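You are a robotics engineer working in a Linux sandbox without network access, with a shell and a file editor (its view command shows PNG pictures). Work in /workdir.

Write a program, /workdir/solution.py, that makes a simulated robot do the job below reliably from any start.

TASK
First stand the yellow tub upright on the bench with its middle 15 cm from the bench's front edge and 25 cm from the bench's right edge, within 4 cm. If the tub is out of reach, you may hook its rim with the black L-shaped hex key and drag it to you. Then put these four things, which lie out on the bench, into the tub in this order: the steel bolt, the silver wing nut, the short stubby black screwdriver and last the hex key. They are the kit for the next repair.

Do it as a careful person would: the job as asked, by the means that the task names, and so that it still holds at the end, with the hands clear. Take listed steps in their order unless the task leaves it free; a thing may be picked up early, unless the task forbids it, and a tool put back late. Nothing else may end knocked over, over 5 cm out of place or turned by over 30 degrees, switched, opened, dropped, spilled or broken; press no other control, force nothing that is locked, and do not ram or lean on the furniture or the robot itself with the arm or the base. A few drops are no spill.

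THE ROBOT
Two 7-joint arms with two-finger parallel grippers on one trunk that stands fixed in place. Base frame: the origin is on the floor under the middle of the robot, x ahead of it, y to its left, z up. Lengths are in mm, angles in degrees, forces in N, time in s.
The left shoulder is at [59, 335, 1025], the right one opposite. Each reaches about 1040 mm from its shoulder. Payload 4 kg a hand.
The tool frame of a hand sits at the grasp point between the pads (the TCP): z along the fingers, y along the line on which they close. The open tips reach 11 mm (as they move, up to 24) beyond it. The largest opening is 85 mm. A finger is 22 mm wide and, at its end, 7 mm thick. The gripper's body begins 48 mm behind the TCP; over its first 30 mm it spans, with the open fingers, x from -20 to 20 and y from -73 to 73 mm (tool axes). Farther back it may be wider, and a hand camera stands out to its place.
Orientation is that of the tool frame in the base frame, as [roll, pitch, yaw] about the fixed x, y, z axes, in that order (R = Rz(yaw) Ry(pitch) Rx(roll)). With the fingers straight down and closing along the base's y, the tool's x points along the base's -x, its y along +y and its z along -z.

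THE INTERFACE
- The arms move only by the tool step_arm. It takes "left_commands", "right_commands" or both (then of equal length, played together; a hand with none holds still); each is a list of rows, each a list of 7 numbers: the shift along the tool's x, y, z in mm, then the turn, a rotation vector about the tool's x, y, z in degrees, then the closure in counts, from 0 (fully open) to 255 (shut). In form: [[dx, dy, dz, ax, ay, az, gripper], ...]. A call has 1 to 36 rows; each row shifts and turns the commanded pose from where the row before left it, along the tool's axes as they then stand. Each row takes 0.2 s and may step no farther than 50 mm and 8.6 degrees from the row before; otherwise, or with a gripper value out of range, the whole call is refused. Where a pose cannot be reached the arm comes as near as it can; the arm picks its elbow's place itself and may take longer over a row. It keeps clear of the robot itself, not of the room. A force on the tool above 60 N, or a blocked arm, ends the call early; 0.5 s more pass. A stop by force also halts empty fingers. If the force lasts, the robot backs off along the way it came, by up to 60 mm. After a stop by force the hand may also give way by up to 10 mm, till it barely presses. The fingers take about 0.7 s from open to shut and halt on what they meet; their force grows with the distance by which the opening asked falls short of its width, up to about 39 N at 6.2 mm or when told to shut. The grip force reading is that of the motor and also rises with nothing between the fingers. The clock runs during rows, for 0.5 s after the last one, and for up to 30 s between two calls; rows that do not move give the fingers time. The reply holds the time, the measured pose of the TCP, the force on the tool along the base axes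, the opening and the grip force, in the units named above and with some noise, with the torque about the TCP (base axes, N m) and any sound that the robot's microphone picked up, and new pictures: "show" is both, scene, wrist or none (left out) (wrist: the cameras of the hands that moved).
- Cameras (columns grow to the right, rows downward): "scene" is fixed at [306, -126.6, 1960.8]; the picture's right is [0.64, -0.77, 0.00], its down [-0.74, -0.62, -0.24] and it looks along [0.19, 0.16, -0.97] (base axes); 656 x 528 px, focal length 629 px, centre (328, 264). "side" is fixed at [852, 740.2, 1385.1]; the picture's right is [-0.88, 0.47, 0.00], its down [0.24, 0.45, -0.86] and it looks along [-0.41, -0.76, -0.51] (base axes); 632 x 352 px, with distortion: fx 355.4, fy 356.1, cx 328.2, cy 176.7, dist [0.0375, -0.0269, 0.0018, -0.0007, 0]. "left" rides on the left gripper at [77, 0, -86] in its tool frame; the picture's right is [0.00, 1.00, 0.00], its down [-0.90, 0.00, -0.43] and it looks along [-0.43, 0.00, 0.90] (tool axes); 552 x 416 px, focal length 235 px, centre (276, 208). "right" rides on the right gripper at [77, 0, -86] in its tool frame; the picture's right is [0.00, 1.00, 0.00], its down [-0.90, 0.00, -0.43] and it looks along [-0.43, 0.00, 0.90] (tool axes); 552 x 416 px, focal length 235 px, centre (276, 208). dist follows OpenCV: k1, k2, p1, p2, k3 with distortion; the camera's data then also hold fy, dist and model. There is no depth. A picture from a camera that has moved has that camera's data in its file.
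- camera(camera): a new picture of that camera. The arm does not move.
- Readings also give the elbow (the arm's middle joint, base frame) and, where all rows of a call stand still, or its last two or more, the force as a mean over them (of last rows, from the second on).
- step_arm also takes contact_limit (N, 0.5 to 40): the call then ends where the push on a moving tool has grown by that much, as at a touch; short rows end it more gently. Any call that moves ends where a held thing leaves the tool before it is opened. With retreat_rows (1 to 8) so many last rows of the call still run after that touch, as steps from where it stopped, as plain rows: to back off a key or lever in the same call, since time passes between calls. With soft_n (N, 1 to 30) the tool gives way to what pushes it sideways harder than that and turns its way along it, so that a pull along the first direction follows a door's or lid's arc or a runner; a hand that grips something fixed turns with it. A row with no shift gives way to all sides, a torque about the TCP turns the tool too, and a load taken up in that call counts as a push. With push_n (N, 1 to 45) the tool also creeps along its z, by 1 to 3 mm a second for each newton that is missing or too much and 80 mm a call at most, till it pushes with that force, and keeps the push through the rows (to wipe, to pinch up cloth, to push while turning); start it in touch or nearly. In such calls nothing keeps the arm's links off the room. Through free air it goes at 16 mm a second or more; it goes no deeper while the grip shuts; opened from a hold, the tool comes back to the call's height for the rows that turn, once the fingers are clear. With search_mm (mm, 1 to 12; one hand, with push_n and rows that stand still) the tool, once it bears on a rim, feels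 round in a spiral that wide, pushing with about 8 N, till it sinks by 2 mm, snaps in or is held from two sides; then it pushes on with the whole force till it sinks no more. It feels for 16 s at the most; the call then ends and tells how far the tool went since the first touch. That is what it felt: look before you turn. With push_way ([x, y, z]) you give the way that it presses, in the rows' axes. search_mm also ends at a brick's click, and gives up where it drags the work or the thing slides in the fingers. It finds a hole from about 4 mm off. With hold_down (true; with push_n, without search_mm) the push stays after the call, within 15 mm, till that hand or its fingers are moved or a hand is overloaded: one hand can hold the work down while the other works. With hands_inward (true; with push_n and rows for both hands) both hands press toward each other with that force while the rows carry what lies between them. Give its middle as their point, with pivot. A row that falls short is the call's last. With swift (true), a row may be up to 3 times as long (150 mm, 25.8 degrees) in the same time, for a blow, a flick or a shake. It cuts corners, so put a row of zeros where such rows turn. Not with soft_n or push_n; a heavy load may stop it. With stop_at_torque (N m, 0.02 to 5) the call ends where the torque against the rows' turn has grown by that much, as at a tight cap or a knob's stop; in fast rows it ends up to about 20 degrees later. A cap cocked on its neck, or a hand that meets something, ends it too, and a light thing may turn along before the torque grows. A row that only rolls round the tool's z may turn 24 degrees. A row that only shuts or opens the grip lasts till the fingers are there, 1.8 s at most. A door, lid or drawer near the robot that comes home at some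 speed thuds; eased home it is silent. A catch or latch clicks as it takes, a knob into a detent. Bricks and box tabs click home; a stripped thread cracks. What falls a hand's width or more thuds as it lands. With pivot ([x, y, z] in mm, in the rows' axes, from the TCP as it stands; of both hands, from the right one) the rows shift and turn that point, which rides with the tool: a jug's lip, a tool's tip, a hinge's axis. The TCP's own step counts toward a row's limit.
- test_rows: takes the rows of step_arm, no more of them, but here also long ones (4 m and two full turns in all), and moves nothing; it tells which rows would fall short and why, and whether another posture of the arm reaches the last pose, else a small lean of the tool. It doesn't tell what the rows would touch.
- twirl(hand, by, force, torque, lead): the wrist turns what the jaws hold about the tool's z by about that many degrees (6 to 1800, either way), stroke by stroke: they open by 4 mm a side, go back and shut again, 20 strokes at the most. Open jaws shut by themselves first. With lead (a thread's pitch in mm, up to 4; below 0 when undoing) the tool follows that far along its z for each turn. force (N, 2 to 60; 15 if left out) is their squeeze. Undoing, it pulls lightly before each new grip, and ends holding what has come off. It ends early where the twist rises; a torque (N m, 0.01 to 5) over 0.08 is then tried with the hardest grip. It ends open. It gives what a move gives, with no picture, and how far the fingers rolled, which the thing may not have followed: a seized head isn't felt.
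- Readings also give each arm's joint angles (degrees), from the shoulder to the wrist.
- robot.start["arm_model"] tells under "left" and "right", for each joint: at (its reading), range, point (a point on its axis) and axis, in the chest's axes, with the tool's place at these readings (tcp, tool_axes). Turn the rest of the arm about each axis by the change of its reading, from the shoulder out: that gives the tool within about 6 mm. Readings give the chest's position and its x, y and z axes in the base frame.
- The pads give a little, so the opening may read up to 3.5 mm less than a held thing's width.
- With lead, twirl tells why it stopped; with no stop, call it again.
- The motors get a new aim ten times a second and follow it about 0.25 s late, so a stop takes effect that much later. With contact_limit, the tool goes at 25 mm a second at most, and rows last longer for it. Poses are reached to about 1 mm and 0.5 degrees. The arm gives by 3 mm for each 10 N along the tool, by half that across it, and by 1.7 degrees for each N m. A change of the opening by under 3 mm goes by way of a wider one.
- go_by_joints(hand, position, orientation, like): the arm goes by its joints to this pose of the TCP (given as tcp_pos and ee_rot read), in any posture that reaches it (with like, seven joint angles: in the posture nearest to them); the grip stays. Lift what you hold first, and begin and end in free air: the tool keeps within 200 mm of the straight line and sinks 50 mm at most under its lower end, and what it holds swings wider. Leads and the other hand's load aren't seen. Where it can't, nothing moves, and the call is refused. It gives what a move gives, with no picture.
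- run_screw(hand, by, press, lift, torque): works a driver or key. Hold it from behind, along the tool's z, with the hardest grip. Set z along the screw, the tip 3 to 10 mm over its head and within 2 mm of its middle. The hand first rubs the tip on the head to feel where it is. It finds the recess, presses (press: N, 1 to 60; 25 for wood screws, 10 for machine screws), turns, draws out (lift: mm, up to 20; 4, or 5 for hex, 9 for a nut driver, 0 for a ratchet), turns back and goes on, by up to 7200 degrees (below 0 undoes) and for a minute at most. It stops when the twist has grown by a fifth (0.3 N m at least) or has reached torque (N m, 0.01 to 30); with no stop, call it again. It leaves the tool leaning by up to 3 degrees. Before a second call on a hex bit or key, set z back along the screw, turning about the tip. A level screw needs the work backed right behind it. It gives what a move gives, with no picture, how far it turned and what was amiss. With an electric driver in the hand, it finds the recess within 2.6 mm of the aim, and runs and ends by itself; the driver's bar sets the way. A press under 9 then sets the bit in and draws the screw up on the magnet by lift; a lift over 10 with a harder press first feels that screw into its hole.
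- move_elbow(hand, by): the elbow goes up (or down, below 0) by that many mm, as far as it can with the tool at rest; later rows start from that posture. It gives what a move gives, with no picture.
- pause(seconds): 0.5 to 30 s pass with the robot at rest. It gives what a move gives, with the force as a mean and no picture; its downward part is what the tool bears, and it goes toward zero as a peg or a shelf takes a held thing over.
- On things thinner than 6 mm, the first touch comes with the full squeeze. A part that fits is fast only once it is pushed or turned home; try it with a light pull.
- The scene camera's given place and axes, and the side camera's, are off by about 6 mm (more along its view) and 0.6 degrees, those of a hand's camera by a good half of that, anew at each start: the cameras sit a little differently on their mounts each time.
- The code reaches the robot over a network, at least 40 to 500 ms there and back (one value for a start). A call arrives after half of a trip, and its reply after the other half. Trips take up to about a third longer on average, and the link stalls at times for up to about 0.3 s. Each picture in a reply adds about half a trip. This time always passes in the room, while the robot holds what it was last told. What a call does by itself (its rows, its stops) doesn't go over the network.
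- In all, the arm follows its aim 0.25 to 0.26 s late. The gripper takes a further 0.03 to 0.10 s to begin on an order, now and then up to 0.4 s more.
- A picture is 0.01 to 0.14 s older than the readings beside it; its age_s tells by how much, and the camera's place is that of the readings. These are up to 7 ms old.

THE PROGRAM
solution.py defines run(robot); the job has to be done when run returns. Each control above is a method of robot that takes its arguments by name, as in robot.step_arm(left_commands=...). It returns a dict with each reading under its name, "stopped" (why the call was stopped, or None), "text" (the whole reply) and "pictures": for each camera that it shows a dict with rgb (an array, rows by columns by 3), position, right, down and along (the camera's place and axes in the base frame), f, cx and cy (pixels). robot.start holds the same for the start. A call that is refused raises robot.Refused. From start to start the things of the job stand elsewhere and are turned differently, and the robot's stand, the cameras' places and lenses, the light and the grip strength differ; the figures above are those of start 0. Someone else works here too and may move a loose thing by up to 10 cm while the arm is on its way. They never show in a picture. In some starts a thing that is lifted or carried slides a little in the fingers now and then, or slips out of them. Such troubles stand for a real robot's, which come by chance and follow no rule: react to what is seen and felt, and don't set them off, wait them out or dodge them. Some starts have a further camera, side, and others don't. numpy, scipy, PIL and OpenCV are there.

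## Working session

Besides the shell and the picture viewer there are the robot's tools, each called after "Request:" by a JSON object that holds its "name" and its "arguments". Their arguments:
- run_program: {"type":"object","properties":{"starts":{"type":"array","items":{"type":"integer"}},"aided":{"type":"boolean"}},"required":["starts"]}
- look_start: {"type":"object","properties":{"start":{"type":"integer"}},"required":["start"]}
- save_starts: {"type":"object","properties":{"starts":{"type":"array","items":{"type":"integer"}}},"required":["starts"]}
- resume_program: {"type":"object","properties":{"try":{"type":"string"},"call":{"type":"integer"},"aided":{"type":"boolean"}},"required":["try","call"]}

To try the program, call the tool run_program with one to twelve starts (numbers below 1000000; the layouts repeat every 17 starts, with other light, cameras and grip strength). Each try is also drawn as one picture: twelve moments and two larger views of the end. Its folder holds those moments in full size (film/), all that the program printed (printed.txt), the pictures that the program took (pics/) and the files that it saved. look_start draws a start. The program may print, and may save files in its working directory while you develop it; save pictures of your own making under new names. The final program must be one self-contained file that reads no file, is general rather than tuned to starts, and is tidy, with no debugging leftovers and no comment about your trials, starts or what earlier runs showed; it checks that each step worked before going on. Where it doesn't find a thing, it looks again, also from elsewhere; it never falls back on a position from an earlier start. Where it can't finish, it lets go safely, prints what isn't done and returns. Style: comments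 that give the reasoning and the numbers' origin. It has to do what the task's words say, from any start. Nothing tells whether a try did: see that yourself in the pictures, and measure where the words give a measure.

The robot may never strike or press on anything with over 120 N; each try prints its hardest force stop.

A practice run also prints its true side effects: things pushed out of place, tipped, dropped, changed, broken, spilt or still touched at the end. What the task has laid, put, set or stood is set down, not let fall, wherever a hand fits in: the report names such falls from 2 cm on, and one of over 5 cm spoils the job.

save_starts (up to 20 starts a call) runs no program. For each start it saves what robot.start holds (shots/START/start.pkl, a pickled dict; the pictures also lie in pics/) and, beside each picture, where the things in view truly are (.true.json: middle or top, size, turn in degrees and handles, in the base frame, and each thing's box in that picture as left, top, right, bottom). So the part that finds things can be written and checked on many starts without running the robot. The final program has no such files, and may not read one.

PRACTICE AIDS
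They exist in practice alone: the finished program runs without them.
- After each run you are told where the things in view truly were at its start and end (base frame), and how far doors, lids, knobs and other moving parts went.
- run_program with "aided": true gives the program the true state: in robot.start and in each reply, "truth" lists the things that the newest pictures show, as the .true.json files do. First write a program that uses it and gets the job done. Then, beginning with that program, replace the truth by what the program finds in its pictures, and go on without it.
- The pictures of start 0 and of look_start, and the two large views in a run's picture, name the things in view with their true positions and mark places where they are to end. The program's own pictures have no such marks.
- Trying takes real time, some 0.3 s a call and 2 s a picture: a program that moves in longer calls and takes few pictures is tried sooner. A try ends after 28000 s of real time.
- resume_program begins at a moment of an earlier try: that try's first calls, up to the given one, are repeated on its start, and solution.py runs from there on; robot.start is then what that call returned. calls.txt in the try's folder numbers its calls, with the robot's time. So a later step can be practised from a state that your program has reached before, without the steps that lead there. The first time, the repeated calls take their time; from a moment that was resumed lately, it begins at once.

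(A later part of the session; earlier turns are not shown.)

```bash
cd /workdir; ls /tmp/bash_jobs.1000/72a53b87152b; cat /tmp/bash_jobs.1000/72a53b87152b/rc; cat v/o1.txt v/o2.txt; ps aux | grep python | head; wc -l src/*
```

```text
pid
stderr
stdout
waiter
271
bolt (14, -1.5) T 48 [(0.41, 6), (0.49, 10), (0.5, 10), (0.51, 10), (0.51, 10), (0.52, 10)] med 0.71 
    F [(0.61, 10, 330, 843), (0.59, 10, 331, 843), (0.58, 12, 147, 168), (0.57, 14, 177, 191), (0.57, 9, 135, 179)]
bolt (8, -1.5) T 48 [(0.46, 10), (0.5, 10), (0.53, 10), (0.55, 0), (0.57, 0), (0.62, 16)] med 0.72 
    F [(0.64, 10, 330, 843), (0.63, 10, 331, 843), (0.6, 14, 177, 191), (0.6, 12, 147, 168), (0.6, 9, 135, 179)]
bolt (5, -1.5) T 48 [(0.49, 10), (0.5, 10), (0.53, 10), (0.56, 0), (0.58, 0), (0.62, 16)] med 0.72 
    F [(0.67, 10, 330, 843), (0.65, 10, 331, 845), (0.63, 14, 179, 194), (0.63, 12, 150, 170), (0.63, 9, 148, 184)]
271
wing nut (14, -1.5) T 57 [(0.32, 10), (0.35, 10), (0.59, 13), (0.6, 1), (0.62, 1), (0.63, 10)] med 0.79 
    F [(0.5, 10, 347, 890), (0.5, 10, 347, 890), (0.49, 10, 30, 18), (0.45, 10, 33, 19), (0.44, 12, 132, 67)]
wing nut (8, -1.5) T 57 [(0.33, 10), (0.35, 10), (0.6, 1), (0.63, 1), (0.65, 10), (0.69, 10)] med 0.79 
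    F [(0.61, 10, 347, 890), (0.6, 10, 347, 890), (0.52, 10, 331, 802), (0.49, 10, 331, 802), (0.49, 10, 30, 18)]
wing nut (5, -1.5) T 56 [(0.36, 10), (0.6, 1), (0.63, 1), (0.66, 10), (0.69, 16), (0.7, 10)] med 0.8 
    F [(0.66, 10, 347, 890), (0.65, 10, 347, 890), (0.56, 10, 331, 802), (0.53, 10, 331, 802), (0.5, 10, 30, 18)]
90
hex key (14, -1.5) T 24 [(0.73, 5), (0.73, 13), (0.74, 7), (0.75, 6), (0.75, 6), (0.75, 13)] med 0.81 
    F [(0.66, 1, 310, 458), (0.63, 3, 309, 494), (0.61, 6, 307, 493), (0.6, 3, 309, 451), (0.55, 15, 308, 496)]
hex key (8, -1.5) T 24 [(0.73, 5), (0.73, 13), (0.74, 7), (0.75, 6), (0.75, 6), (0.75, 13)] med 0.81 
    F [(0.67, 1, 310, 458), (0.65, 3, 309, 494), (0.63, 6, 307, 483), (0.61, 3, 309, 451), (0.58, 15, 308, 496)]
agent     3405  0.0  0.0   4320  2664 ?        S    20:41   0:00 grep python
  157 src/a_base.py
   62 src/b_bench.py
   73 src/c_tub.py
  171 src/d_things.py
  283 src/e_hand.py
   63 src/f_relief.py
  156 src/g_plans.py
  330 src/h_job.py
 1295 totalcat: /tmp/bash_jobs.1000/72a53b87152b/rc: No such file or directory
```

```bash
cd /workdir; cat src/a_base.py src/b_bench.py src/c_tub.py
```

```text
"""Stand the yellow tub at its place on the bench and pack the repair kit into it.

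Lengths are in mm, angles in degrees, forces in N. Every place comes from the pictures of the run itself; the
constants are the sizes of the robot, the bench and the things, and the limits given with the robot's interface.

The job is a loop: look at the tub, do the first step that is still open, look again. A thing that was moved or
that slipped from the fingers thus only costs another turn of the loop.
"""
import functools
import itertools
from dataclasses import dataclass, replace

import cv2
import numpy as np
from scipy import ndimage, optimize
from scipy.spatial.transform import Rotation

BENCH_Z = 800.0  # the bench top above the floor; "height" below means above the bench top
GOAL = (150, 250)  # the tub's middle from the front edge and from the right edge, as the task gives it
GOAL_SLACK = 30  # the task allows 40; the rest covers errors in finding the edges and the tub


class Unfinished(Exception):
    """The job cannot be carried further."""


class Setback(Exception):
    """A step went wrong; the job goes on from a fresh look."""


# ---------------------------------------------------------------------------------------------- geometry

def unit(angle):
    return np.array([np.cos(np.radians(angle)), np.sin(np.radians(angle))])


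def heading(vector):
    return float(np.degrees(np.arctan2(vector[1], vector[0])))


def wrap(angle):
    return (angle + 180) % 360 - 180


def distance(a, b):
    return float(np.hypot(a[0] - b[0], a[1] - b[1]))


def lattice(xs, ys):
    """All pairs (x, y), as an array with a row for each y and a column for each x."""
    return np.stack(np.meshgrid(xs, ys), -1).astype(float)


def box(xs, ys, zs):
    """All triples (x, y, z) as a list: the corners of a box if two values are given for each."""
    return np.array(list(itertools.product(xs, ys, zs)), float)


def at_z(points, z):
    points = np.asarray(points, float)
    return np.concatenate([points, np.broadcast_to(z, points.shape[:-1])[..., None]], -1)


@dataclass(frozen=True)
class Frame:
    """A place and a turn on the bench. With flip -1 its y is mirrored, for a thing on its other side."""
    x: float
    y: float
    yaw: float = 0.0
    flip: int = 1

    @property
    def xy(self):
        return np.array([self.x, self.y], float)

    @property
    def axes(self):
        return np.array([unit(self.yaw), self.flip * unit(self.yaw + 90)])

    def to_base(self, points):
        """Points of this frame in the base frame; a third coordinate is passed on."""
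        out = np.array(points, float)
        out[..., :2] = out[..., :2] @ self.axes + self.xy
        return out

    def to_local(self, points):
        out = np.array(points, float)
        out[..., :2] = (out[..., :2] - self.xy) @ self.axes.T
        return out


def stroke_gap(stroke, points):
    """The distance of points from a round-ended stroke (x0, y0, x1, y1, width, ...), below 0 inside it."""
    start, end = np.array(stroke[:2], float), np.array(stroke[2:4], float)
    share = np.clip((points - start) @ (end - start) / max(np.sum((end - start) ** 2), 1e-9), 0, 1)
    return np.linalg.norm(points - start - share[..., None] * (end - start), axis=-1) - stroke[4] / 2


def hull_gap(corners, points):
    """How far points lie outside the convex outline of some corners, below 0 inside it."""
    start = corners[cv2.convexHull(corners.astype(np.float32), returnPoints=False).ravel()]
    edge = np.roll(start, -1, 0) - start
    outward = edge[:, ::-1] * (1, -1) / np.linalg.norm(edge, axis=1, keepdims=True)
    return (points @ outward.T - (start * outward).sum(1)).max(-1)


# ---------------------------------------------------------------------------------------------- pictures

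def disc(radius):
    size = 2 * int(round(radius)) + 1
    return cv2.getStructuringElement(cv2.MORPH_ELLIPSE, (size, size))


def grow(mask, radius):
    return cv2.dilate(mask.astype(np.uint8), disc(radius)) > 0


def shrink(mask, radius):
    return cv2.erode(mask.astype(np.uint8), disc(radius)) > 0


def blur(image, sigma):
    return cv2.GaussianBlur(image.astype(np.float32), (0, 0), sigma)


class View:
    """A picture with its camera. `covers` are boxes round those parts of the robot that are in the picture."""

    def __init__(self, picture, covers=(), offset=(0, 0, 0)):
        self.rgb = np.asarray(picture["rgb"], np.float32)
        self.axes = np.array([picture["right"], picture["down"], picture["along"]], float)
        self.eye = np.array(picture["position"], float) + np.asarray(offset) @ self.axes
        self.focal = picture["f"]
        self.centre = np.array([picture["cx"], picture["cy"]]) - 0.5  # OpenCV counts from a pixel's middle
        self.clear = np.ones(self.rgb.shape[:2], np.uint8)
        for corners in covers:
            cv2.fillConvexPoly(self.clear, cv2.convexHull(self.pixels(corners).round().astype(np.int32)), 0)
        # Differences of the logarithm do not depend on the light's strength; the 8 tames the grain in black.
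        self.log_grey = np.log(self.rgb.mean(2) + 8)
        # The tub has far less blue than green, under any colour cast, and its green is about 0.8 of its red.
        red, green, blue = np.moveaxis(blur(self.rgb, 0.7), 2, 0)
        self.yellow = (blue < 0.7 * green - 6) & (green > 0.62 * red) & (green < 1.05 * red) & (self.clear > 0)

    def pixels(self, points):
        seen = (np.asarray(points, float) - self.eye) @ self.axes.T
        return self.focal * seen[..., :2] / np.maximum(seen[..., 2:], 1.0) + self.centre

    def on_plane(self, pixels, z):
        rays = at_z((np.asarray(pixels, float) - self.centre) / self.focal, 1.0) @ self.axes
        return self.eye + rays * (z - self.eye[2]) / np.minimum(rays[..., 2:], -0.05)

    def sample(self, image, points):
        """What an image of this view's size shows at a 2-D array of points in the base frame."""
        return cv2.remap(image.astype(np.float32), self.pixels(points).astype(np.float32), None, cv2.INTER_LINEAR)

    def shows(self, points):
        return self.sample(self.clear, points) > 0.99


# ---------------------------------------------------------------------------------------------- the bench
# The bench's frame has its origin at the front right corner, x into the bench and y along the front edge.

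TRUNK_PLATE = box((-130, 180), (-485, 485), (660, 780))  # the plate under the arms has edges like a bench's


def edge_marks(view, frame, xs, ys):
    """How clearly (0 to 1) an edge runs along a frame's y, and along its x, at each point of a lattice."""
    points = at_z(frame.to_base(lattice(xs, ys)), BENCH_Z)
    seen = shrink(view.shows(points), 3)
    slope_y, slope_x = np.abs(np.gradient(blur(view.sample(view.log_grey, points), 0.8)))
    marks = []
    for across, along, window in ((slope_x, slope_y, (1, 5)), (slope_y, slope_x, (5, 1))):
        # Only the crest of a slope counts, so soft shadows leave no mark. Bench and floor are so alike that
        # a crest of 1.5 % must count in full.
        crest = (across - ndimage.minimum_filter(across, window)) * (across >= ndimage.maximum_filter(across, window))
        marks.append(np.clip((crest - 2 * along) / 0.015, 0, 1) * seen)
    return ndimage.maximum_filter1d(marks[0], 3, 1), ndimage.maximum_filter1d(marks[1], 3, 0)


def guess_corners(view, tub):
    """Up to four likely bench frames, the best first: two long edges at right angles with the tub inside."""
    def mean_ahead(marks, length, axis):
        return ndimage.uniform_filter1d(marks, length // step, axis, mode="constant", origin=-(length // step // 2))

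    step = 5
    xs, ys = np.arange(-760, 400, step), np.arange(-600, 900, step)
    guesses = []
    for yaw in np.arange(-60, 60.1, 1.0):
        frame = Frame(*tub, yaw)
        front, right = edge_marks(view, frame, xs, ys)
        between_robot_and_tub = (xs > frame.to_local([0, 0])[0] + 100) & (xs < -50)
        score = mean_ahead(front, 800, 0) * mean_ahead(right, 450, 1) * between_robot_and_tub * (ys < 0)[:, None]
        peaks = np.argwhere((score == ndimage.maximum_filter(score, 9)) & (score > 0.4 * score.max()))
        guesses += [(score[i, j], Frame(*frame.to_base([xs[j], ys[i]]), yaw)) for i, j in peaks]
    kept = []
    for _, frame in sorted(guesses, key=lambda guess: -guess[0]):
        if len(kept) < 4 and all(distance(frame.xy, other.xy) > 35 for other in kept):
            kept.append(frame)
    return kept


def refine_corner(views, guess):
    """The bench frame that hand views show near a guess, and the length seen of its less clear edge.

    The scene camera's error puts a guess up to 30 mm and 1.5 degrees off. An edge that is not at the bench's
    height lies elsewhere in each view, and so finds no support here.
    """
    step = 2
    xs, ys = np.arange(-40, 330, step), np.arange(-40, 450, step)
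    near = slice(0, 80 // step)
    fits = []
    for turn in np.arange(-2.5, 2.6, 0.25):
        frame = replace(guess, yaw=guess.yaw + turn)
        marks = [edge_marks(view, frame, xs, ys) for view in views]
        front = ndimage.gaussian_filter1d(np.mean([m[0][:, near].sum(0) for m in marks], 0), 0.7) * step
        right = ndimage.gaussian_filter1d(np.mean([m[1][near].sum(1) for m in marks], 0), 0.7) * step
        corner = Frame(*frame.to_base([xs[front.argmax()], ys[right.argmax()]]), frame.yaw)
        fits.append((front.max() + right.max(), corner, min(front.max(), right.max())))
    return max(fits, key=lambda fit: fit[0])[1:]


# ---------------------------------------------------------------------------------------------- the tub
# The tub's frame has its origin at the middle and x toward the end with the notch and the label.

TUB_OUTSIDE = np.array([78.5, 49.0])  # half sizes at the rim
TUB_INSIDE = np.array([75.0, 46.0])
TUB_HEIGHT, TUB_FLOOR = 70.0, 3.5
NOTCH_HALF_WIDTH, NOTCH_HEIGHT = 37.0, 40.0
LEDGE = 7.0  # it stands out from the inside of the wall opposite the notch
TUB_CORNERS = np.vstack([box((-78.5, 78.5), (-49, 49), [BENCH_Z + TUB_HEIGHT]), box((-76, 76), (-47, 47), [BENCH_Z])])
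TUB_CELLS = lattice(np.arange(-80, 81), np.arange(-50, 51))  # the 1 mm lattice on which its contents are kept


def tub_blob(view):
    """The largest yellow area, with the pieces that things in front of it cut off; None if there is none."""
    count, labels, stats, _ = cv2.connectedComponentsWithStats(grow(view.yellow, 2).astype(np.uint8))
    areas = stats[1:, cv2.CC_STAT_AREA]
    if count < 2 or areas.max() < 300:  # the whole tub covers 1000 px or more even for the scene camera
        return None
    return view.yellow & np.isin(labels, 1 + np.flatnonzero(areas > 0.2 * areas.max()))


def tub_outline(view):
    """The pixels on the tub's outline, without its dents (notch, contents) and the cuts by fingers or border."""
    blob = tub_blob(view)
    if blob is None:
        return np.empty((0, 2))
    contour = np.vstack(cv2.findContours(blob.astype(np.uint8), cv2.RETR_EXTERNAL, cv2.CHAIN_APPROX_NONE)[0])[:, 0]
    uncut = ndimage.binary_erosion(view.clear, iterations=3)[contour[:, 1], contour[:, 0]]
    contour = contour.astype(float)
    return contour[uncut & (hull_gap(contour, contour) > -2.5)]


def overshoot(view, outline, tub):
    """By how many mm each pixel of an outline lies outside that of an upright tub in this frame."""
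    pixel = ((tub.x, tub.y, BENCH_Z + TUB_HEIGHT) - view.eye) @ view.axes[2] / view.focal
    return (hull_gap(view.pixels(tub.to_base(TUB_CORNERS)), outline) + 0.5) * pixel  # pixel middles lie inside


def fit_tub(view):
    """The frame of an upright tub that best explains the yellow outline, but for half a turn, and the misfit."""
    outline = tub_outline(view)
    if len(outline) < 40:
        return None, np.inf
    middle = view.on_plane((outline.min(0) + outline.max(0)) / 2, BENCH_Z + TUB_HEIGHT / 2)
    fits = [optimize.least_squares(lambda pose: overshoot(view, outline, Frame(*pose)), [*middle[:2], yaw],
                                   loss="soft_l1") for yaw in range(0, 180, 30)]
    best = min(fits, key=lambda fit: fit.cost)
    return Frame(*best.x), np.percentile(np.abs(best.fun), 75)


def tub_has_moved(view, tub, slack):
    """Whether yellow shows where the tub cannot be. What hides a part of it cannot cause that."""
    outline = tub_outline(view)
    return len(outline) >= 40 and np.percentile(overshoot(view, outline, tub), 90) > slack


def with_notch_ahead(view, tub):
    """Of the two end walls in a view from above, the one with less yellow in its upper part has the notch."""
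    wall = box([77.5], np.arange(-30, 31, 3), BENCH_Z + np.arange(NOTCH_HEIGHT + 5, TUB_HEIGHT - 2, 2))[None]
    ahead, behind = (view.sample(view.yellow, tub.to_base(wall * (end, 1, 1))).mean() for end in (1, -1))
    return tub if ahead < behind else replace(tub, yaw=wrap(tub.yaw + 180))


def tub_contents(view, tub):
    """The cells of the tub's floor that are covered, from a view straight down into it."""
    red, _, blue = np.moveaxis(blur(view.sample(view.rgb, at_z(tub.to_base(TUB_CELLS), BENCH_Z + 12)), 0.7), 2, 0)
    floor = (np.abs(TUB_CELLS) < TUB_INSIDE - 1).all(-1)
    # A shadow keeps the yellow's share of blue, while steel and black plastic have far more of it.
    blueness = (blue + 1) / (red + 1)
    foreign = (blueness > np.percentile(blueness[floor], 35) + 0.2) | (red < 0.17 * np.percentile(red[floor], 65))
    return grow(shrink(foreign & floor, 1), 1)
```

```bash
cd /workdir; kill -- -$(cat /tmp/bash_jobs.1000/72a53b87152b/pid); cat src/d_things.py src/e_hand.py
```

```text
# ---------------------------------------------------------------------------------------------- the things

@dataclass(frozen=True)
class Grip:
    """A way to hold a thing. `angle` is that of the fingers' flat sides; they close across it."""
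    x: float
    y: float
    angle: float
    width: float  # of the thing between the pads
    cost: float = 0.0


@dataclass(frozen=True)
class Kind:
    """A thing as it lies on the bench, in its own frame. All sizes are measured in close top views of it."""
    name: str
    body: tuple  # strokes (x0, y0, x1, y1, width, height of the underside)
    looks: tuple  # strokes (x0, y0, x1, y1, width, log of the brightness against the bench), painted in order
    plane: float  # the height at which it looks like that from all sides
    filters: tuple  # (sigma, share): this share of what is broader than sigma is taken out; all must agree
    step: float  # of the lattice on which it is sought: a quarter of its finest telling feature
    sure: float  # likeness that the thing exceeds in a close look, and that no other thing on the bench reaches
    grips: tuple
    tips: tuple  # the fingertips' best height while they grip, and the greatest at which they still get hold
    area: float  # mm2 of the tub's floor that it newly covers at the least
    home: tuple  # where in the tub it is drawn to, so that room is left for what follows; y either way
    turns: int = 360  # the turn after which it looks the same again
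    flips: tuple = (1,)


# A bright thread between dark flanks. The head is too faint to tell the ends apart, so both count as wide.
BOLT = Kind("bolt", body=((-24, 0, 24, 0, 10, 0), (-24, -4, -24, 4, 10, 0), (24, -4, 24, 4, 10, 0)),
            looks=((-19, 0, 19, 0, 21, -0.4), (-24, 0, 24, 0, 7, 0.25)), plane=10, filters=((5, 0.8),), step=1.5, sure=0.63,
            grips=(Grip(0, 0, 0, 10), Grip(0, 0, 90, 57, 8)), tips=(1.5, 6), area=250, home=(75, 0),
            turns=180)
# A black hole in a bright ring. The wings are too thin to count here; see wing_direction.
NUT = Kind("wing nut", body=((0, 0, 0, 0, 14, 0), (-17, 0, 17, 0, 4, 5)),
           looks=((0, 0, 0, 0, 26, -0.2), (0, 0, 0, 0, 19, -0.4), (0, 0, 0, 0, 12.5, 0.2), (0, 0, 0, 0, 6.5, -1.4)),
           plane=10, filters=((4, 1.0),), step=1, sure=0.55,
           grips=(Grip(0, 0, 0, 12.5), Grip(0, 0, 90, 38, 8)), tips=(1.5, 6), area=100, home=(75, 0),
           turns=1)
# It is taken by the shaft, because with the handle between them the fingers would not reach the tub's floor.
SCREWDRIVER = Kind("screwdriver", body=((-32, 0, -26, 0, 34, 0), (-20, 0, -9, 0, 26, 3), (0, 0, 43, 0, 6, 13)),
                   looks=((-38, -7, -18, -7, 21, -0.85), (-38, 7, -18, 7, 21, -0.85), (-38, 0, -8, 0, 26, -0.8),
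                          (1, -8, 1, 8, 10, -0.7), (-40, 0, 0, 0, 17, -0.6), (10, 0, 30, 0, 14, -0.25),
                          (9, 0, 29, 0, 4, 0.15), (33, 0, 42, 0, 6, -1.2)),
                   plane=16, filters=((4, 0.3), (4, 1.0)), step=1.5, sure=0.55,
                   grips=(Grip(18, 0, 0, 6), Grip(-28, 0, 0, 34, 8)), tips=(8, 14), area=600,
                   home=(-75, 46))
# Its centre of mass is beside x = 12 of the long leg. Being 7 mm flat, it needs the tips right on the bench.
KEY_LEGS = ((-53, 0, 43, 0, 7.5), (43, 0, 50, 3, 7.5), (50, 3, 53, 10, 7.5), (53, 10, 53, 35, 7.5))
KEY = Kind("hex key", body=tuple(leg + (0,) for leg in KEY_LEGS), looks=tuple(leg + (-1.5,) for leg in KEY_LEGS),
           plane=5, filters=((4, 1.0),), step=2, sure=0.65,
           grips=(Grip(14, 0, 0, 8.5), Grip(-8, 0, 0, 8.5, 4), Grip(53, 27, 90, 8.5, 8)), tips=(0, 1),
           area=150, home=(0, 0), flips=(1, -1))
KIT = (BOLT, NUT, SCREWDRIVER, KEY)


def body_gap(kind, points):
    return np.min([stroke_gap(stroke, points) for stroke in kind.body], 0)


def underside(kind):
    """Points (x, y, z) 3 mm apart under a thing that lies on the bench, out to its outline or just beyond."""
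    points = lattice(np.arange(-60, 61, 3), np.arange(-42, 43, 3)).reshape(-1, 2)
    return np.vstack([at_z(points[stroke_gap(stroke, points) < 2], BENCH_Z + stroke[5]) for stroke in kind.body])


class Patch:
    """A square top view of the bench. `shade` is the log of the brightness against the bare bench around."""

    def __init__(self, view, bench, centre, half, height, step):
        self.step = step
        span = np.arange(-half, half + step / 2, step)
        self.points = lattice(centre[0] + span, centre[1] + span)
        points = at_z(self.points, BENCH_Z + height)
        on_bench = (bench.to_local(view.on_plane(view.pixels(points), BENCH_Z))[..., :2] > 3).all(-1)
        self.usable = view.shows(points) & on_bench & ~self.tub_in(view, points)
        rgb, grey = view.sample(view.rgb, points), view.sample(view.log_grey, points)
        colour = np.log(rgb + 25) - np.log(rgb + 25).mean(2, keepdims=True)
        if self.usable.any():
            grey -= np.median(grey[self.usable])
            colour -= np.median(colour[self.usable], 0)
        # The bare bench is the median over 84 mm, of which even the screwdriver fills only a quarter.
        coarse = cv2.resize(grey * self.usable, None, fx=step / 4, fy=step / 4, interpolation=cv2.INTER_AREA)
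        level = cv2.medianBlur(np.clip(coarse * 80 + 128, 0, 255).astype(np.uint8), 21).astype(np.float32)
        shade = (grey - (cv2.resize(level, grey.shape) - 128) / 80) * self.usable
        # Bright areas wider than any of the steel things are mirror images of the lamps.
        glare = grow(shrink(shade > 0.13, 6 / step), 10 / step)
        self.shade = np.clip(shade, -1.5, np.where(glare, 0, 0.5)).astype(np.float32)
        self.tint = np.maximum(np.linalg.norm(blur(colour, 1), axis=2) - 0.12, 0) * self.usable

    @staticmethod
    def tub_in(view, points):
        """Where the tub, with its label and contents, hides the points."""
        blob = tub_blob(view)
        hidden = np.zeros(view.clear.shape, np.uint8)
        if blob is not None:
            cv2.fillConvexPoly(hidden, cv2.convexHull(np.argwhere(blob)[:, ::-1].astype(np.int32)), 1)
        return view.sample(grow(hidden, 3), points) > 0


@functools.lru_cache(maxsize=None)
def template(kind, yaw, flip, step, sigma, share):
    """A thing's looks on a lattice, filtered like the picture, and the area in which nothing else should be."""
    margin = 14  # wide enough to take in the lead behind a plug
    size = max(np.hypot(*stroke[i:i + 2]) + stroke[4] / 2 + margin for stroke in kind.looks for i in (0, 2)) // step
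    span = np.arange(-size, size + 1) * step
    points = Frame(0, 0, yaw, flip).to_local(lattice(span, span))
    shade, near = np.zeros(points.shape[:2]), np.zeros(points.shape[:2], bool)
    for stroke in kind.looks:
        gap = stroke_gap(stroke, points)
        shade += (stroke[5] - shade) * np.clip(0.5 - gap / step, 0, 1)
        near |= gap < margin
    shade = blur(shade, 1)
    return (shade - share * blur(shade, sigma / step)) * near, near.astype(np.float32)


def likeness(patch, kind, yaws, flips):
    """For each point of a patch: how like the thing it is there (1 at most), and with which yaw and flip."""
    def correlate(image, kernel):
        return cv2.filter2D(image, -1, kernel, borderType=cv2.BORDER_CONSTANT)

    usable, details = patch.usable.astype(np.float32), []
    for sigma, share in kind.filters:
        broad = blur(patch.shade, sigma / patch.step) / np.maximum(blur(usable, sigma / patch.step), 0.2)
        detail = (patch.shade - share * broad) * usable
        details.append((detail, (detail ** 2 + 4 * patch.tint ** 2).astype(np.float32)))  # no thing has a colour
    best, turn = np.full(usable.shape, -1.0), np.zeros((*usable.shape, 2))
    for yaw, flip in itertools.product(yaws, flips):
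        score = 1.0
        for (sigma, share), (detail, energy) in zip(kind.filters, details):
            shade, near = template(kind, round(yaw) % 360, flip, patch.step, sigma, share)
            # Hidden parts are only partly excused, else any sliver at the rim of the view would match.
            expected = 0.7 * correlate(usable, shade ** 2) + 0.3 * np.sum(shade ** 2)
            match = 2 * correlate(detail, shade) / (correlate(energy, near) + expected)
            score = score * np.maximum(match, 0) ** (1 / len(details))
        turn[score > best] = yaw, flip
        best = np.maximum(best, score)
    return best, turn


def sightings(view, bench, kind, centre, half, count=1, like=None):
    """The best matches within `half` of a centre as (likeness, frame); with `like`, finely and turned like it."""
    step = kind.step if like is None else 1
    patch = Patch(view, bench, centre, half + 70, kind.plane, step)  # 70 is more than half of any thing
    if like is None:
        score, turn = likeness(patch, kind, range(0, kind.turns, 6), kind.flips)
    else:
        score, turn = likeness(patch, kind, like.yaw + np.arange(-6, 7, 1.5) * (kind.turns > 1), [like.flip])
    score[np.abs(patch.points - centre[:2]).max(-1) > half] = -1
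    found = []
    for _ in range(count):
        peak = np.unravel_index(score.argmax(), score.shape)
        found.append((float(score[peak]), Frame(*patch.points[peak], turn[peak][0], int(turn[peak][1]))))
        score[np.linalg.norm(patch.points - patch.points[peak], axis=-1) < 40] = -1
    return found


def wing_direction(view, nut):
    """The yaw of the nut's wings. Their thin edges hardly show, but each ends in a glint, about 18 mm high."""
    radii = np.arange(12, 19.1, 0.5)
    wing = at_z(lattice(radii, (-3, 0, 3)), BENCH_Z + np.interp(radii, (6, 17), (11, 19)))

    def glint(yaw):
        left, middle, right = view.sample(view.log_grey, replace(nut, yaw=yaw).to_base(wing))
        return np.maximum(middle - np.maximum(left, right), 0).mean() + 0.002

    return max(range(0, 180, 3), key=lambda yaw: glint(yaw) * glint(yaw + 180))


# ---------------------------------------------------------------------------------------------- the hands

SHOULDERS = {"left": np.array([59, 335, 1025.0]), "right": np.array([59, -335, 1025.0])}
UPPER_ARM, FOREARM, WRIST_TO_TCP = 420.8, 314.3, 309.5  # between the joints of the robot's arm model
CAMERA = np.array([77, 0, -86.0])  # in the tool frame
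FINGERS_DOWN = Rotation.from_euler("x", 180, degrees=True)
OPEN = 85
TRAVEL_Z = BENCH_Z + 135  # the tips then pass over the tallest thing on the bench, a fan of 102 mm
TOUCH = 3  # N, some five times the force reading's noise


@dataclass(frozen=True)
class Pose:
    """A pose of the TCP. With the fingers down, `yaw` points to the camera's side; `tilt` leans the fingers
    that way and `roll` to the left of it."""
    x: float
    y: float
    z: float
    yaw: float
    tilt: float = 0.0
    roll: float = 0.0

    @property
    def position(self):
        return np.array([self.x, self.y, self.z], float)

    @property
    def rotation(self):
        return Rotation.from_euler("ZXY", [self.yaw, self.roll, -self.tilt], degrees=True) * FINGERS_DOWN

    @property
    def frame(self):
        return Frame(self.x, self.y, self.yaw)

    def to_base(self, points):
        return self.rotation.apply(np.array(points, float)) + self.position

    def leaning(self, points):
        """Points of the tool frame as offsets from the TCP, leaning as in this pose but at yaw 0."""
        return Pose(0, 0, 0, 0, self.tilt, self.roll).to_base(points)

    def with_point_at(self, point, place):
        """The same orientation, shifted so that a point of the tool frame comes to a place."""
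        return Pose(*(np.asarray(place, float) - self.rotation.apply(np.array(point, float))),
                    self.yaw, self.tilt, self.roll)

    def at(self, z):
        return replace(self, z=z)


def twist(side, pose):
    """The yaw against the direction from the shoulder, which is about what the last joint has to turn."""
    return wrap(pose.yaw - heading(pose.position - SHOULDERS[side]))


def in_reach(side, pose):
    """Whether an arm can take a pose, and also come down into it from the travelling height."""
    fingers = pose.rotation.apply([0, 0, 1.0])
    for z in (pose.z, max(pose.z, TRAVEL_Z)):
        wrist = pose.at(z).position - WRIST_TO_TCP * fingers - SHOULDERS[side]
        span = np.linalg.norm(wrist)
        # The elbow's range allows 228 to 735 mm; the last joint turns 175 degrees either way, the one before 117.
        if not 250 < span < 720 or abs(twist(side, pose)) > 140:
            return False
        bend = np.arccos((span ** 2 + FOREARM ** 2 - UPPER_ARM ** 2) / (2 * span * FOREARM))
        slope = np.arcsin(wrist[2] / span) - bend
        if np.array([*unit(heading(wrist)) * np.cos(slope), np.sin(slope)]) @ fingers < np.cos(np.radians(110)):
            return False
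    return True


def strain(side, pose):
    """A cost that keeps the arm away from the ends of its range: about 4 at either of them."""
    return (twist(side, pose) / 70) ** 2 + (distance(pose.position, SHOULDERS[side]) / 400) ** 2


def tip_reach(width):
    """How far the fingertips stand beyond the TCP. They swing on an arc, from 24 mm when shut to 11 when open."""
    return float(np.interp(width, (0, 20, 32, 50, 65, 75, 85), (24, 24, 23.3, 21.3, 18, 15, 11)))


def pad_box(width, side, margin=0.0):
    """The corners of a finger's end (22 by 7.5 by 37 mm) in the tool frame."""
    tip = tip_reach(width)
    return box((-11 - margin, 11 + margin), side * (width / 2 + np.array([-margin, 7.5 + 3 * margin])),
               (tip - 37, tip + margin))


def finger_covers(width):
    """Boxes that hide the bench from the hand's camera: the two fingers' ends and all that is behind them."""
    tip = tip_reach(width)
    return [pad_box(width, -1, 2), pad_box(width, 1, 2), box((-90, 20), (-200, 200), (tip - 80, tip - 36))]


@functools.lru_cache(maxsize=None)
def hand_points(width):
    """Points in the tool frame on every part of the hand that can meet something on the way down."""
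    # A finger's outer side, as measured in pictures: how far out from the pad it is at which distance from the tip.
    out, back = (0, 7.5, 7.6, 16.5, 24.5, 31.5, 36.5, 41.5, 46.5, 52), (0, 0, 37, 41, 44, 49, 56, 62, 67, 80)
    tip, points = tip_reach(width), []
    for step in np.arange(0, len(out) - 0.9, 1 / 3):
        y, z = np.interp(step, range(len(out)), out), np.interp(step, range(len(out)), back)
        thick = 11 if z < 37 else 18
        points.append(box(np.linspace(-thick, thick, 7), np.array([-1, 1]) * min(width / 2 + y, 73), [tip - z]))
    points.append(box(np.linspace(-20, 20, 7), np.linspace(-40, 40, 13), [-48]))  # the gripper's body
    points.append(box(np.linspace(-45, 95, 20), np.linspace(-45, 45, 13), [-72]))  # the wrist and the camera
    return np.vstack(points)


def camera_offset(view, brightest, pose):
    """By how much a hand's camera sits off its given place (along its own axes), or None if that is not clear.

    The open fingers are at a known place, and at about the distance at which things are grasped. In the
    brightest value that each pixel has had they stand dark against whatever was behind them.
    """
    drawn, found = [], []
    for side in (-1, 1):
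        corners = view.pixels(pose.to_base(pad_box(OPEN, side) - (2, 0, 1.5)))  # less its rounded edges
        model = np.ones(brightest.shape, np.float32)
        cv2.fillConvexPoly(model, cv2.convexHull((corners * 16).round().astype(np.int32)), 0, shift=4)
        tip = pose.to_base([0, side * OPEN / 2, tip_reach(OPEN)])
        column, row = view.pixels(tip).round().astype(int)
        fit = cv2.matchTemplate(brightest[row - 42:row + 46, column - 34:column + 35],  # 20 px are 10 mm
                                blur(model, 1)[row - 22:row + 26, column - 14:column + 15], cv2.TM_CCOEFF_NORMED)
        _, score, _, peak = cv2.minMaxLoc(cv2.resize(fit, None, fx=5, fy=5, interpolation=cv2.INTER_CUBIC))
        if score < 0.85:
            return None
        drawn.append(view.pixels(tip) - view.centre)
        found.append(drawn[-1] + (np.array(peak) - 2) / 5 - 20)
    depth = (tip - view.eye) @ view.axes[2]
    true_depth = depth * (drawn[1][0] - drawn[0][0]) / (found[1][0] - found[0][0])
    return np.array([*(np.mean(drawn, 0) * depth - np.mean(found, 0) * true_depth) / view.focal, depth - true_depth])


@dataclass(frozen=True, eq=False)
class Load:
    """What a hand holds. It stays as level as it lay, so the hand's lean is that of the grasp throughout."""
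    width: float  # between the pads
    points: np.ndarray  # under it, as offsets from the TCP at yaw 0
    rest_z: float  # of the TCP, when the load lies on the bench

    @classmethod
    def of(cls, points, grasp, width):
        return cls(width, grasp.frame.to_local(points) - (0, 0, grasp.z), grasp.z)


class Hand:
    def __init__(self, robot, side):
        self.robot, self.side = robot, side
        self.reading = robot.start
        self.closure = 0
        self.load = None
        self.parked = False
        self.brightest, self.offset = 0, np.zeros(3)
        self.calibrate(robot.start["pictures"][side])

    @property
    def width(self):
        return self.reading[f"{self.side}_gripper_width"]

    @property
    def pose(self):
        rotation = Rotation.from_euler("xyz", self.reading[f"{self.side}_ee_rot"], degrees=True)
        yaw, roll, tilt = (rotation * FINGERS_DOWN).as_euler("ZXY", degrees=True)
        return Pose(*self.reading[f"{self.side}_tcp_pos"], yaw, -tilt, roll)

    def calibrate(self, picture):
        if self.width > OPEN - 1:
            grey = np.asarray(picture["rgb"], np.float32).mean(2)
            self.brightest = np.maximum(self.brightest, np.minimum(grey / np.median(grey[:len(grey) // 2]), 1))
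            offset = camera_offset(View(picture), self.brightest, self.pose)
            self.offset = self.offset if offset is None else offset

    def look(self):
        picture = self.robot.camera(camera=self.side)["pictures"][self.side]
        self.calibrate(picture)
        return View(picture, [self.pose.to_base(cover) for cover in finger_covers(self.width)], self.offset)

    def play(self, rows, **options):
        """Runs rows in calls of 36 at most, and tells whether something stopped them."""
        for first in range(0, len(rows), 36):
            commands = [[*map(float, row), self.closure] for row in rows[first:first + 36]]
            self.reading = self.robot.step_arm(**{f"{self.side}_commands": commands}, **options)
            if self.load and self.width < self.load.width / 2:
                self.load = None
                raise Setback("the load slipped out of the fingers")
            if self.reading["stopped"]:
                return True
        return False

    def open_to(self, width):
        """Sets the opening; the table gives the closure counts at which these openings were read."""
        closure = int(np.interp(width, (0, 11.2, 21.1, 42.6, 64.5, OPEN), (255, 220, 192, 128, 64, 0)))
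        if closure != self.closure:
            self.closure, self.load = closure, None
            self.play([np.zeros(6)] * 3)

    def grip(self, load):
        """Shuts the fingers. The width at which they halt tells whether they have what they were meant to."""
        opening = self.width
        self.open_to(0)
        # The pads give, and round things settle between them, by up to 1.5 mm and a twentieth.
        if abs(self.width - load.width) > 1.5 + load.width / 20:
            found = self.width
            self.open_to(opening)
            raise Setback(f"the fingers halted at {found} mm instead of {load.width} mm")
        self.load = load

    def between(self, start, end, step, level):
        """Poses from after `start` up to `end`, no more than `step` mm and 7.5 degrees apart.

        With `level` the lean turns with the hand, as a load needs it; else it keeps its way in the room, for reach.
        """
        turn_from = twist(self.side, start)
        last_joint = self.reading[f"{self.side}_joint angles"][6] * (-1 if self.side == "left" else 1)
        if abs(turn_from) > 120 and turn_from * last_joint < 0 and start == self.pose:
            turn_from -= 360 * np.sign(turn_from)  # near half a turn, the joint tells which way it is wound
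        # The yaw changes so that the last joint does not pass its end, even if that is the longer way round.
        swing = wrap(heading(end.position - SHOULDERS[self.side]) - heading(start.position - SHOULDERS[self.side]))
        turn = swing + twist(self.side, end) - turn_from
        leans = np.array([(start.tilt, start.roll), (end.tilt, end.roll)])
        if not level:
            leans = np.array([Frame(0, 0, pose.yaw).to_base(lean) for pose, lean in zip((start, end), leans)])
        angle = np.hypot(turn, np.linalg.norm(leans[1] - leans[0]))
        count = int(max(np.linalg.norm(end.position - start.position) / step, angle / 7.5)) + 1
        poses = []
        for share in np.linspace(0, 1, count + 1)[1:]:
            yaw, lean = start.yaw + share * turn, leans[0] + share * (leans[1] - leans[0])
            lean = lean if level else Frame(0, 0, yaw).to_local(lean)
            poses.append(Pose(*(start.position + share * (end.position - start.position)), yaw, *lean))
        return poses

    def move(self, waypoints, step=40, **options):
        """Goes through waypoints in straight lines, and tells whether something stopped it."""
        self.parked = False
        rows, last = [], self.pose
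        for waypoint in waypoints:
            for pose in self.between(last, waypoint, step, level=self.load is not None):
                back = last.rotation.inv()
                rows.append([*back.apply(pose.position - last.position), *(back * pose.rotation).as_rotvec(True)])
                last = pose
        return self.play(rows + [np.zeros(6)] * (0 if options else 2), **options)

    def go(self, waypoints, step=40):
        """Moves through free air. Rows count from the commanded pose, not from the measured one, which leaves
        a few mm after a long way; a short second move takes them out."""
        goal = waypoints[-1]
        for tolerance in (1.2, 2.5, 5):
            if self.move(waypoints, step):
                raise Setback(f"the {self.side} arm was stopped: {self.reading['stopped']}")
            miss = np.linalg.norm(self.pose.position - goal.position)
            turn = np.degrees((self.pose.rotation.inv() * goal.rotation).magnitude())
            if max(miss, turn) < tolerance:
                return
            if max(miss, turn) > 15:
                break
            waypoints = [goal]
        raise Setback(f"the {self.side} arm did not reach its pose")

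    def travel(self, goal):
        """Goes to a pose over everything that stands on the bench."""
        start = self.pose
        waypoints = [start.at(TRAVEL_Z)] if start.z < TRAVEL_Z - 5 else []
        self.go(waypoints + [goal.at(max(goal.z, TRAVEL_Z))] + ([goal] if goal.z < TRAVEL_Z else []))

    def lower(self, goal):
        """Goes down until the pose is reached or something is touched, and tells how far above it the hand is."""
        self.move([goal], contact_limit=TOUCH)
        return self.pose.z - goal.z

    def withdraw(self):
        """Goes straight up, slowly, so that nothing close to the fingers is flicked away."""
        if self.pose.z < TRAVEL_Z - 5:
            self.move([self.pose.at(TRAVEL_Z)], step=15)

    def park(self):
        """Out to the side, clear of the other arm and of the scene camera's view."""
        if not self.parked:
            out = 1 if self.side == "left" else -1
            self.travel(Pose(300, out * 560, 1050, out * 43))
            self.parked = True
```

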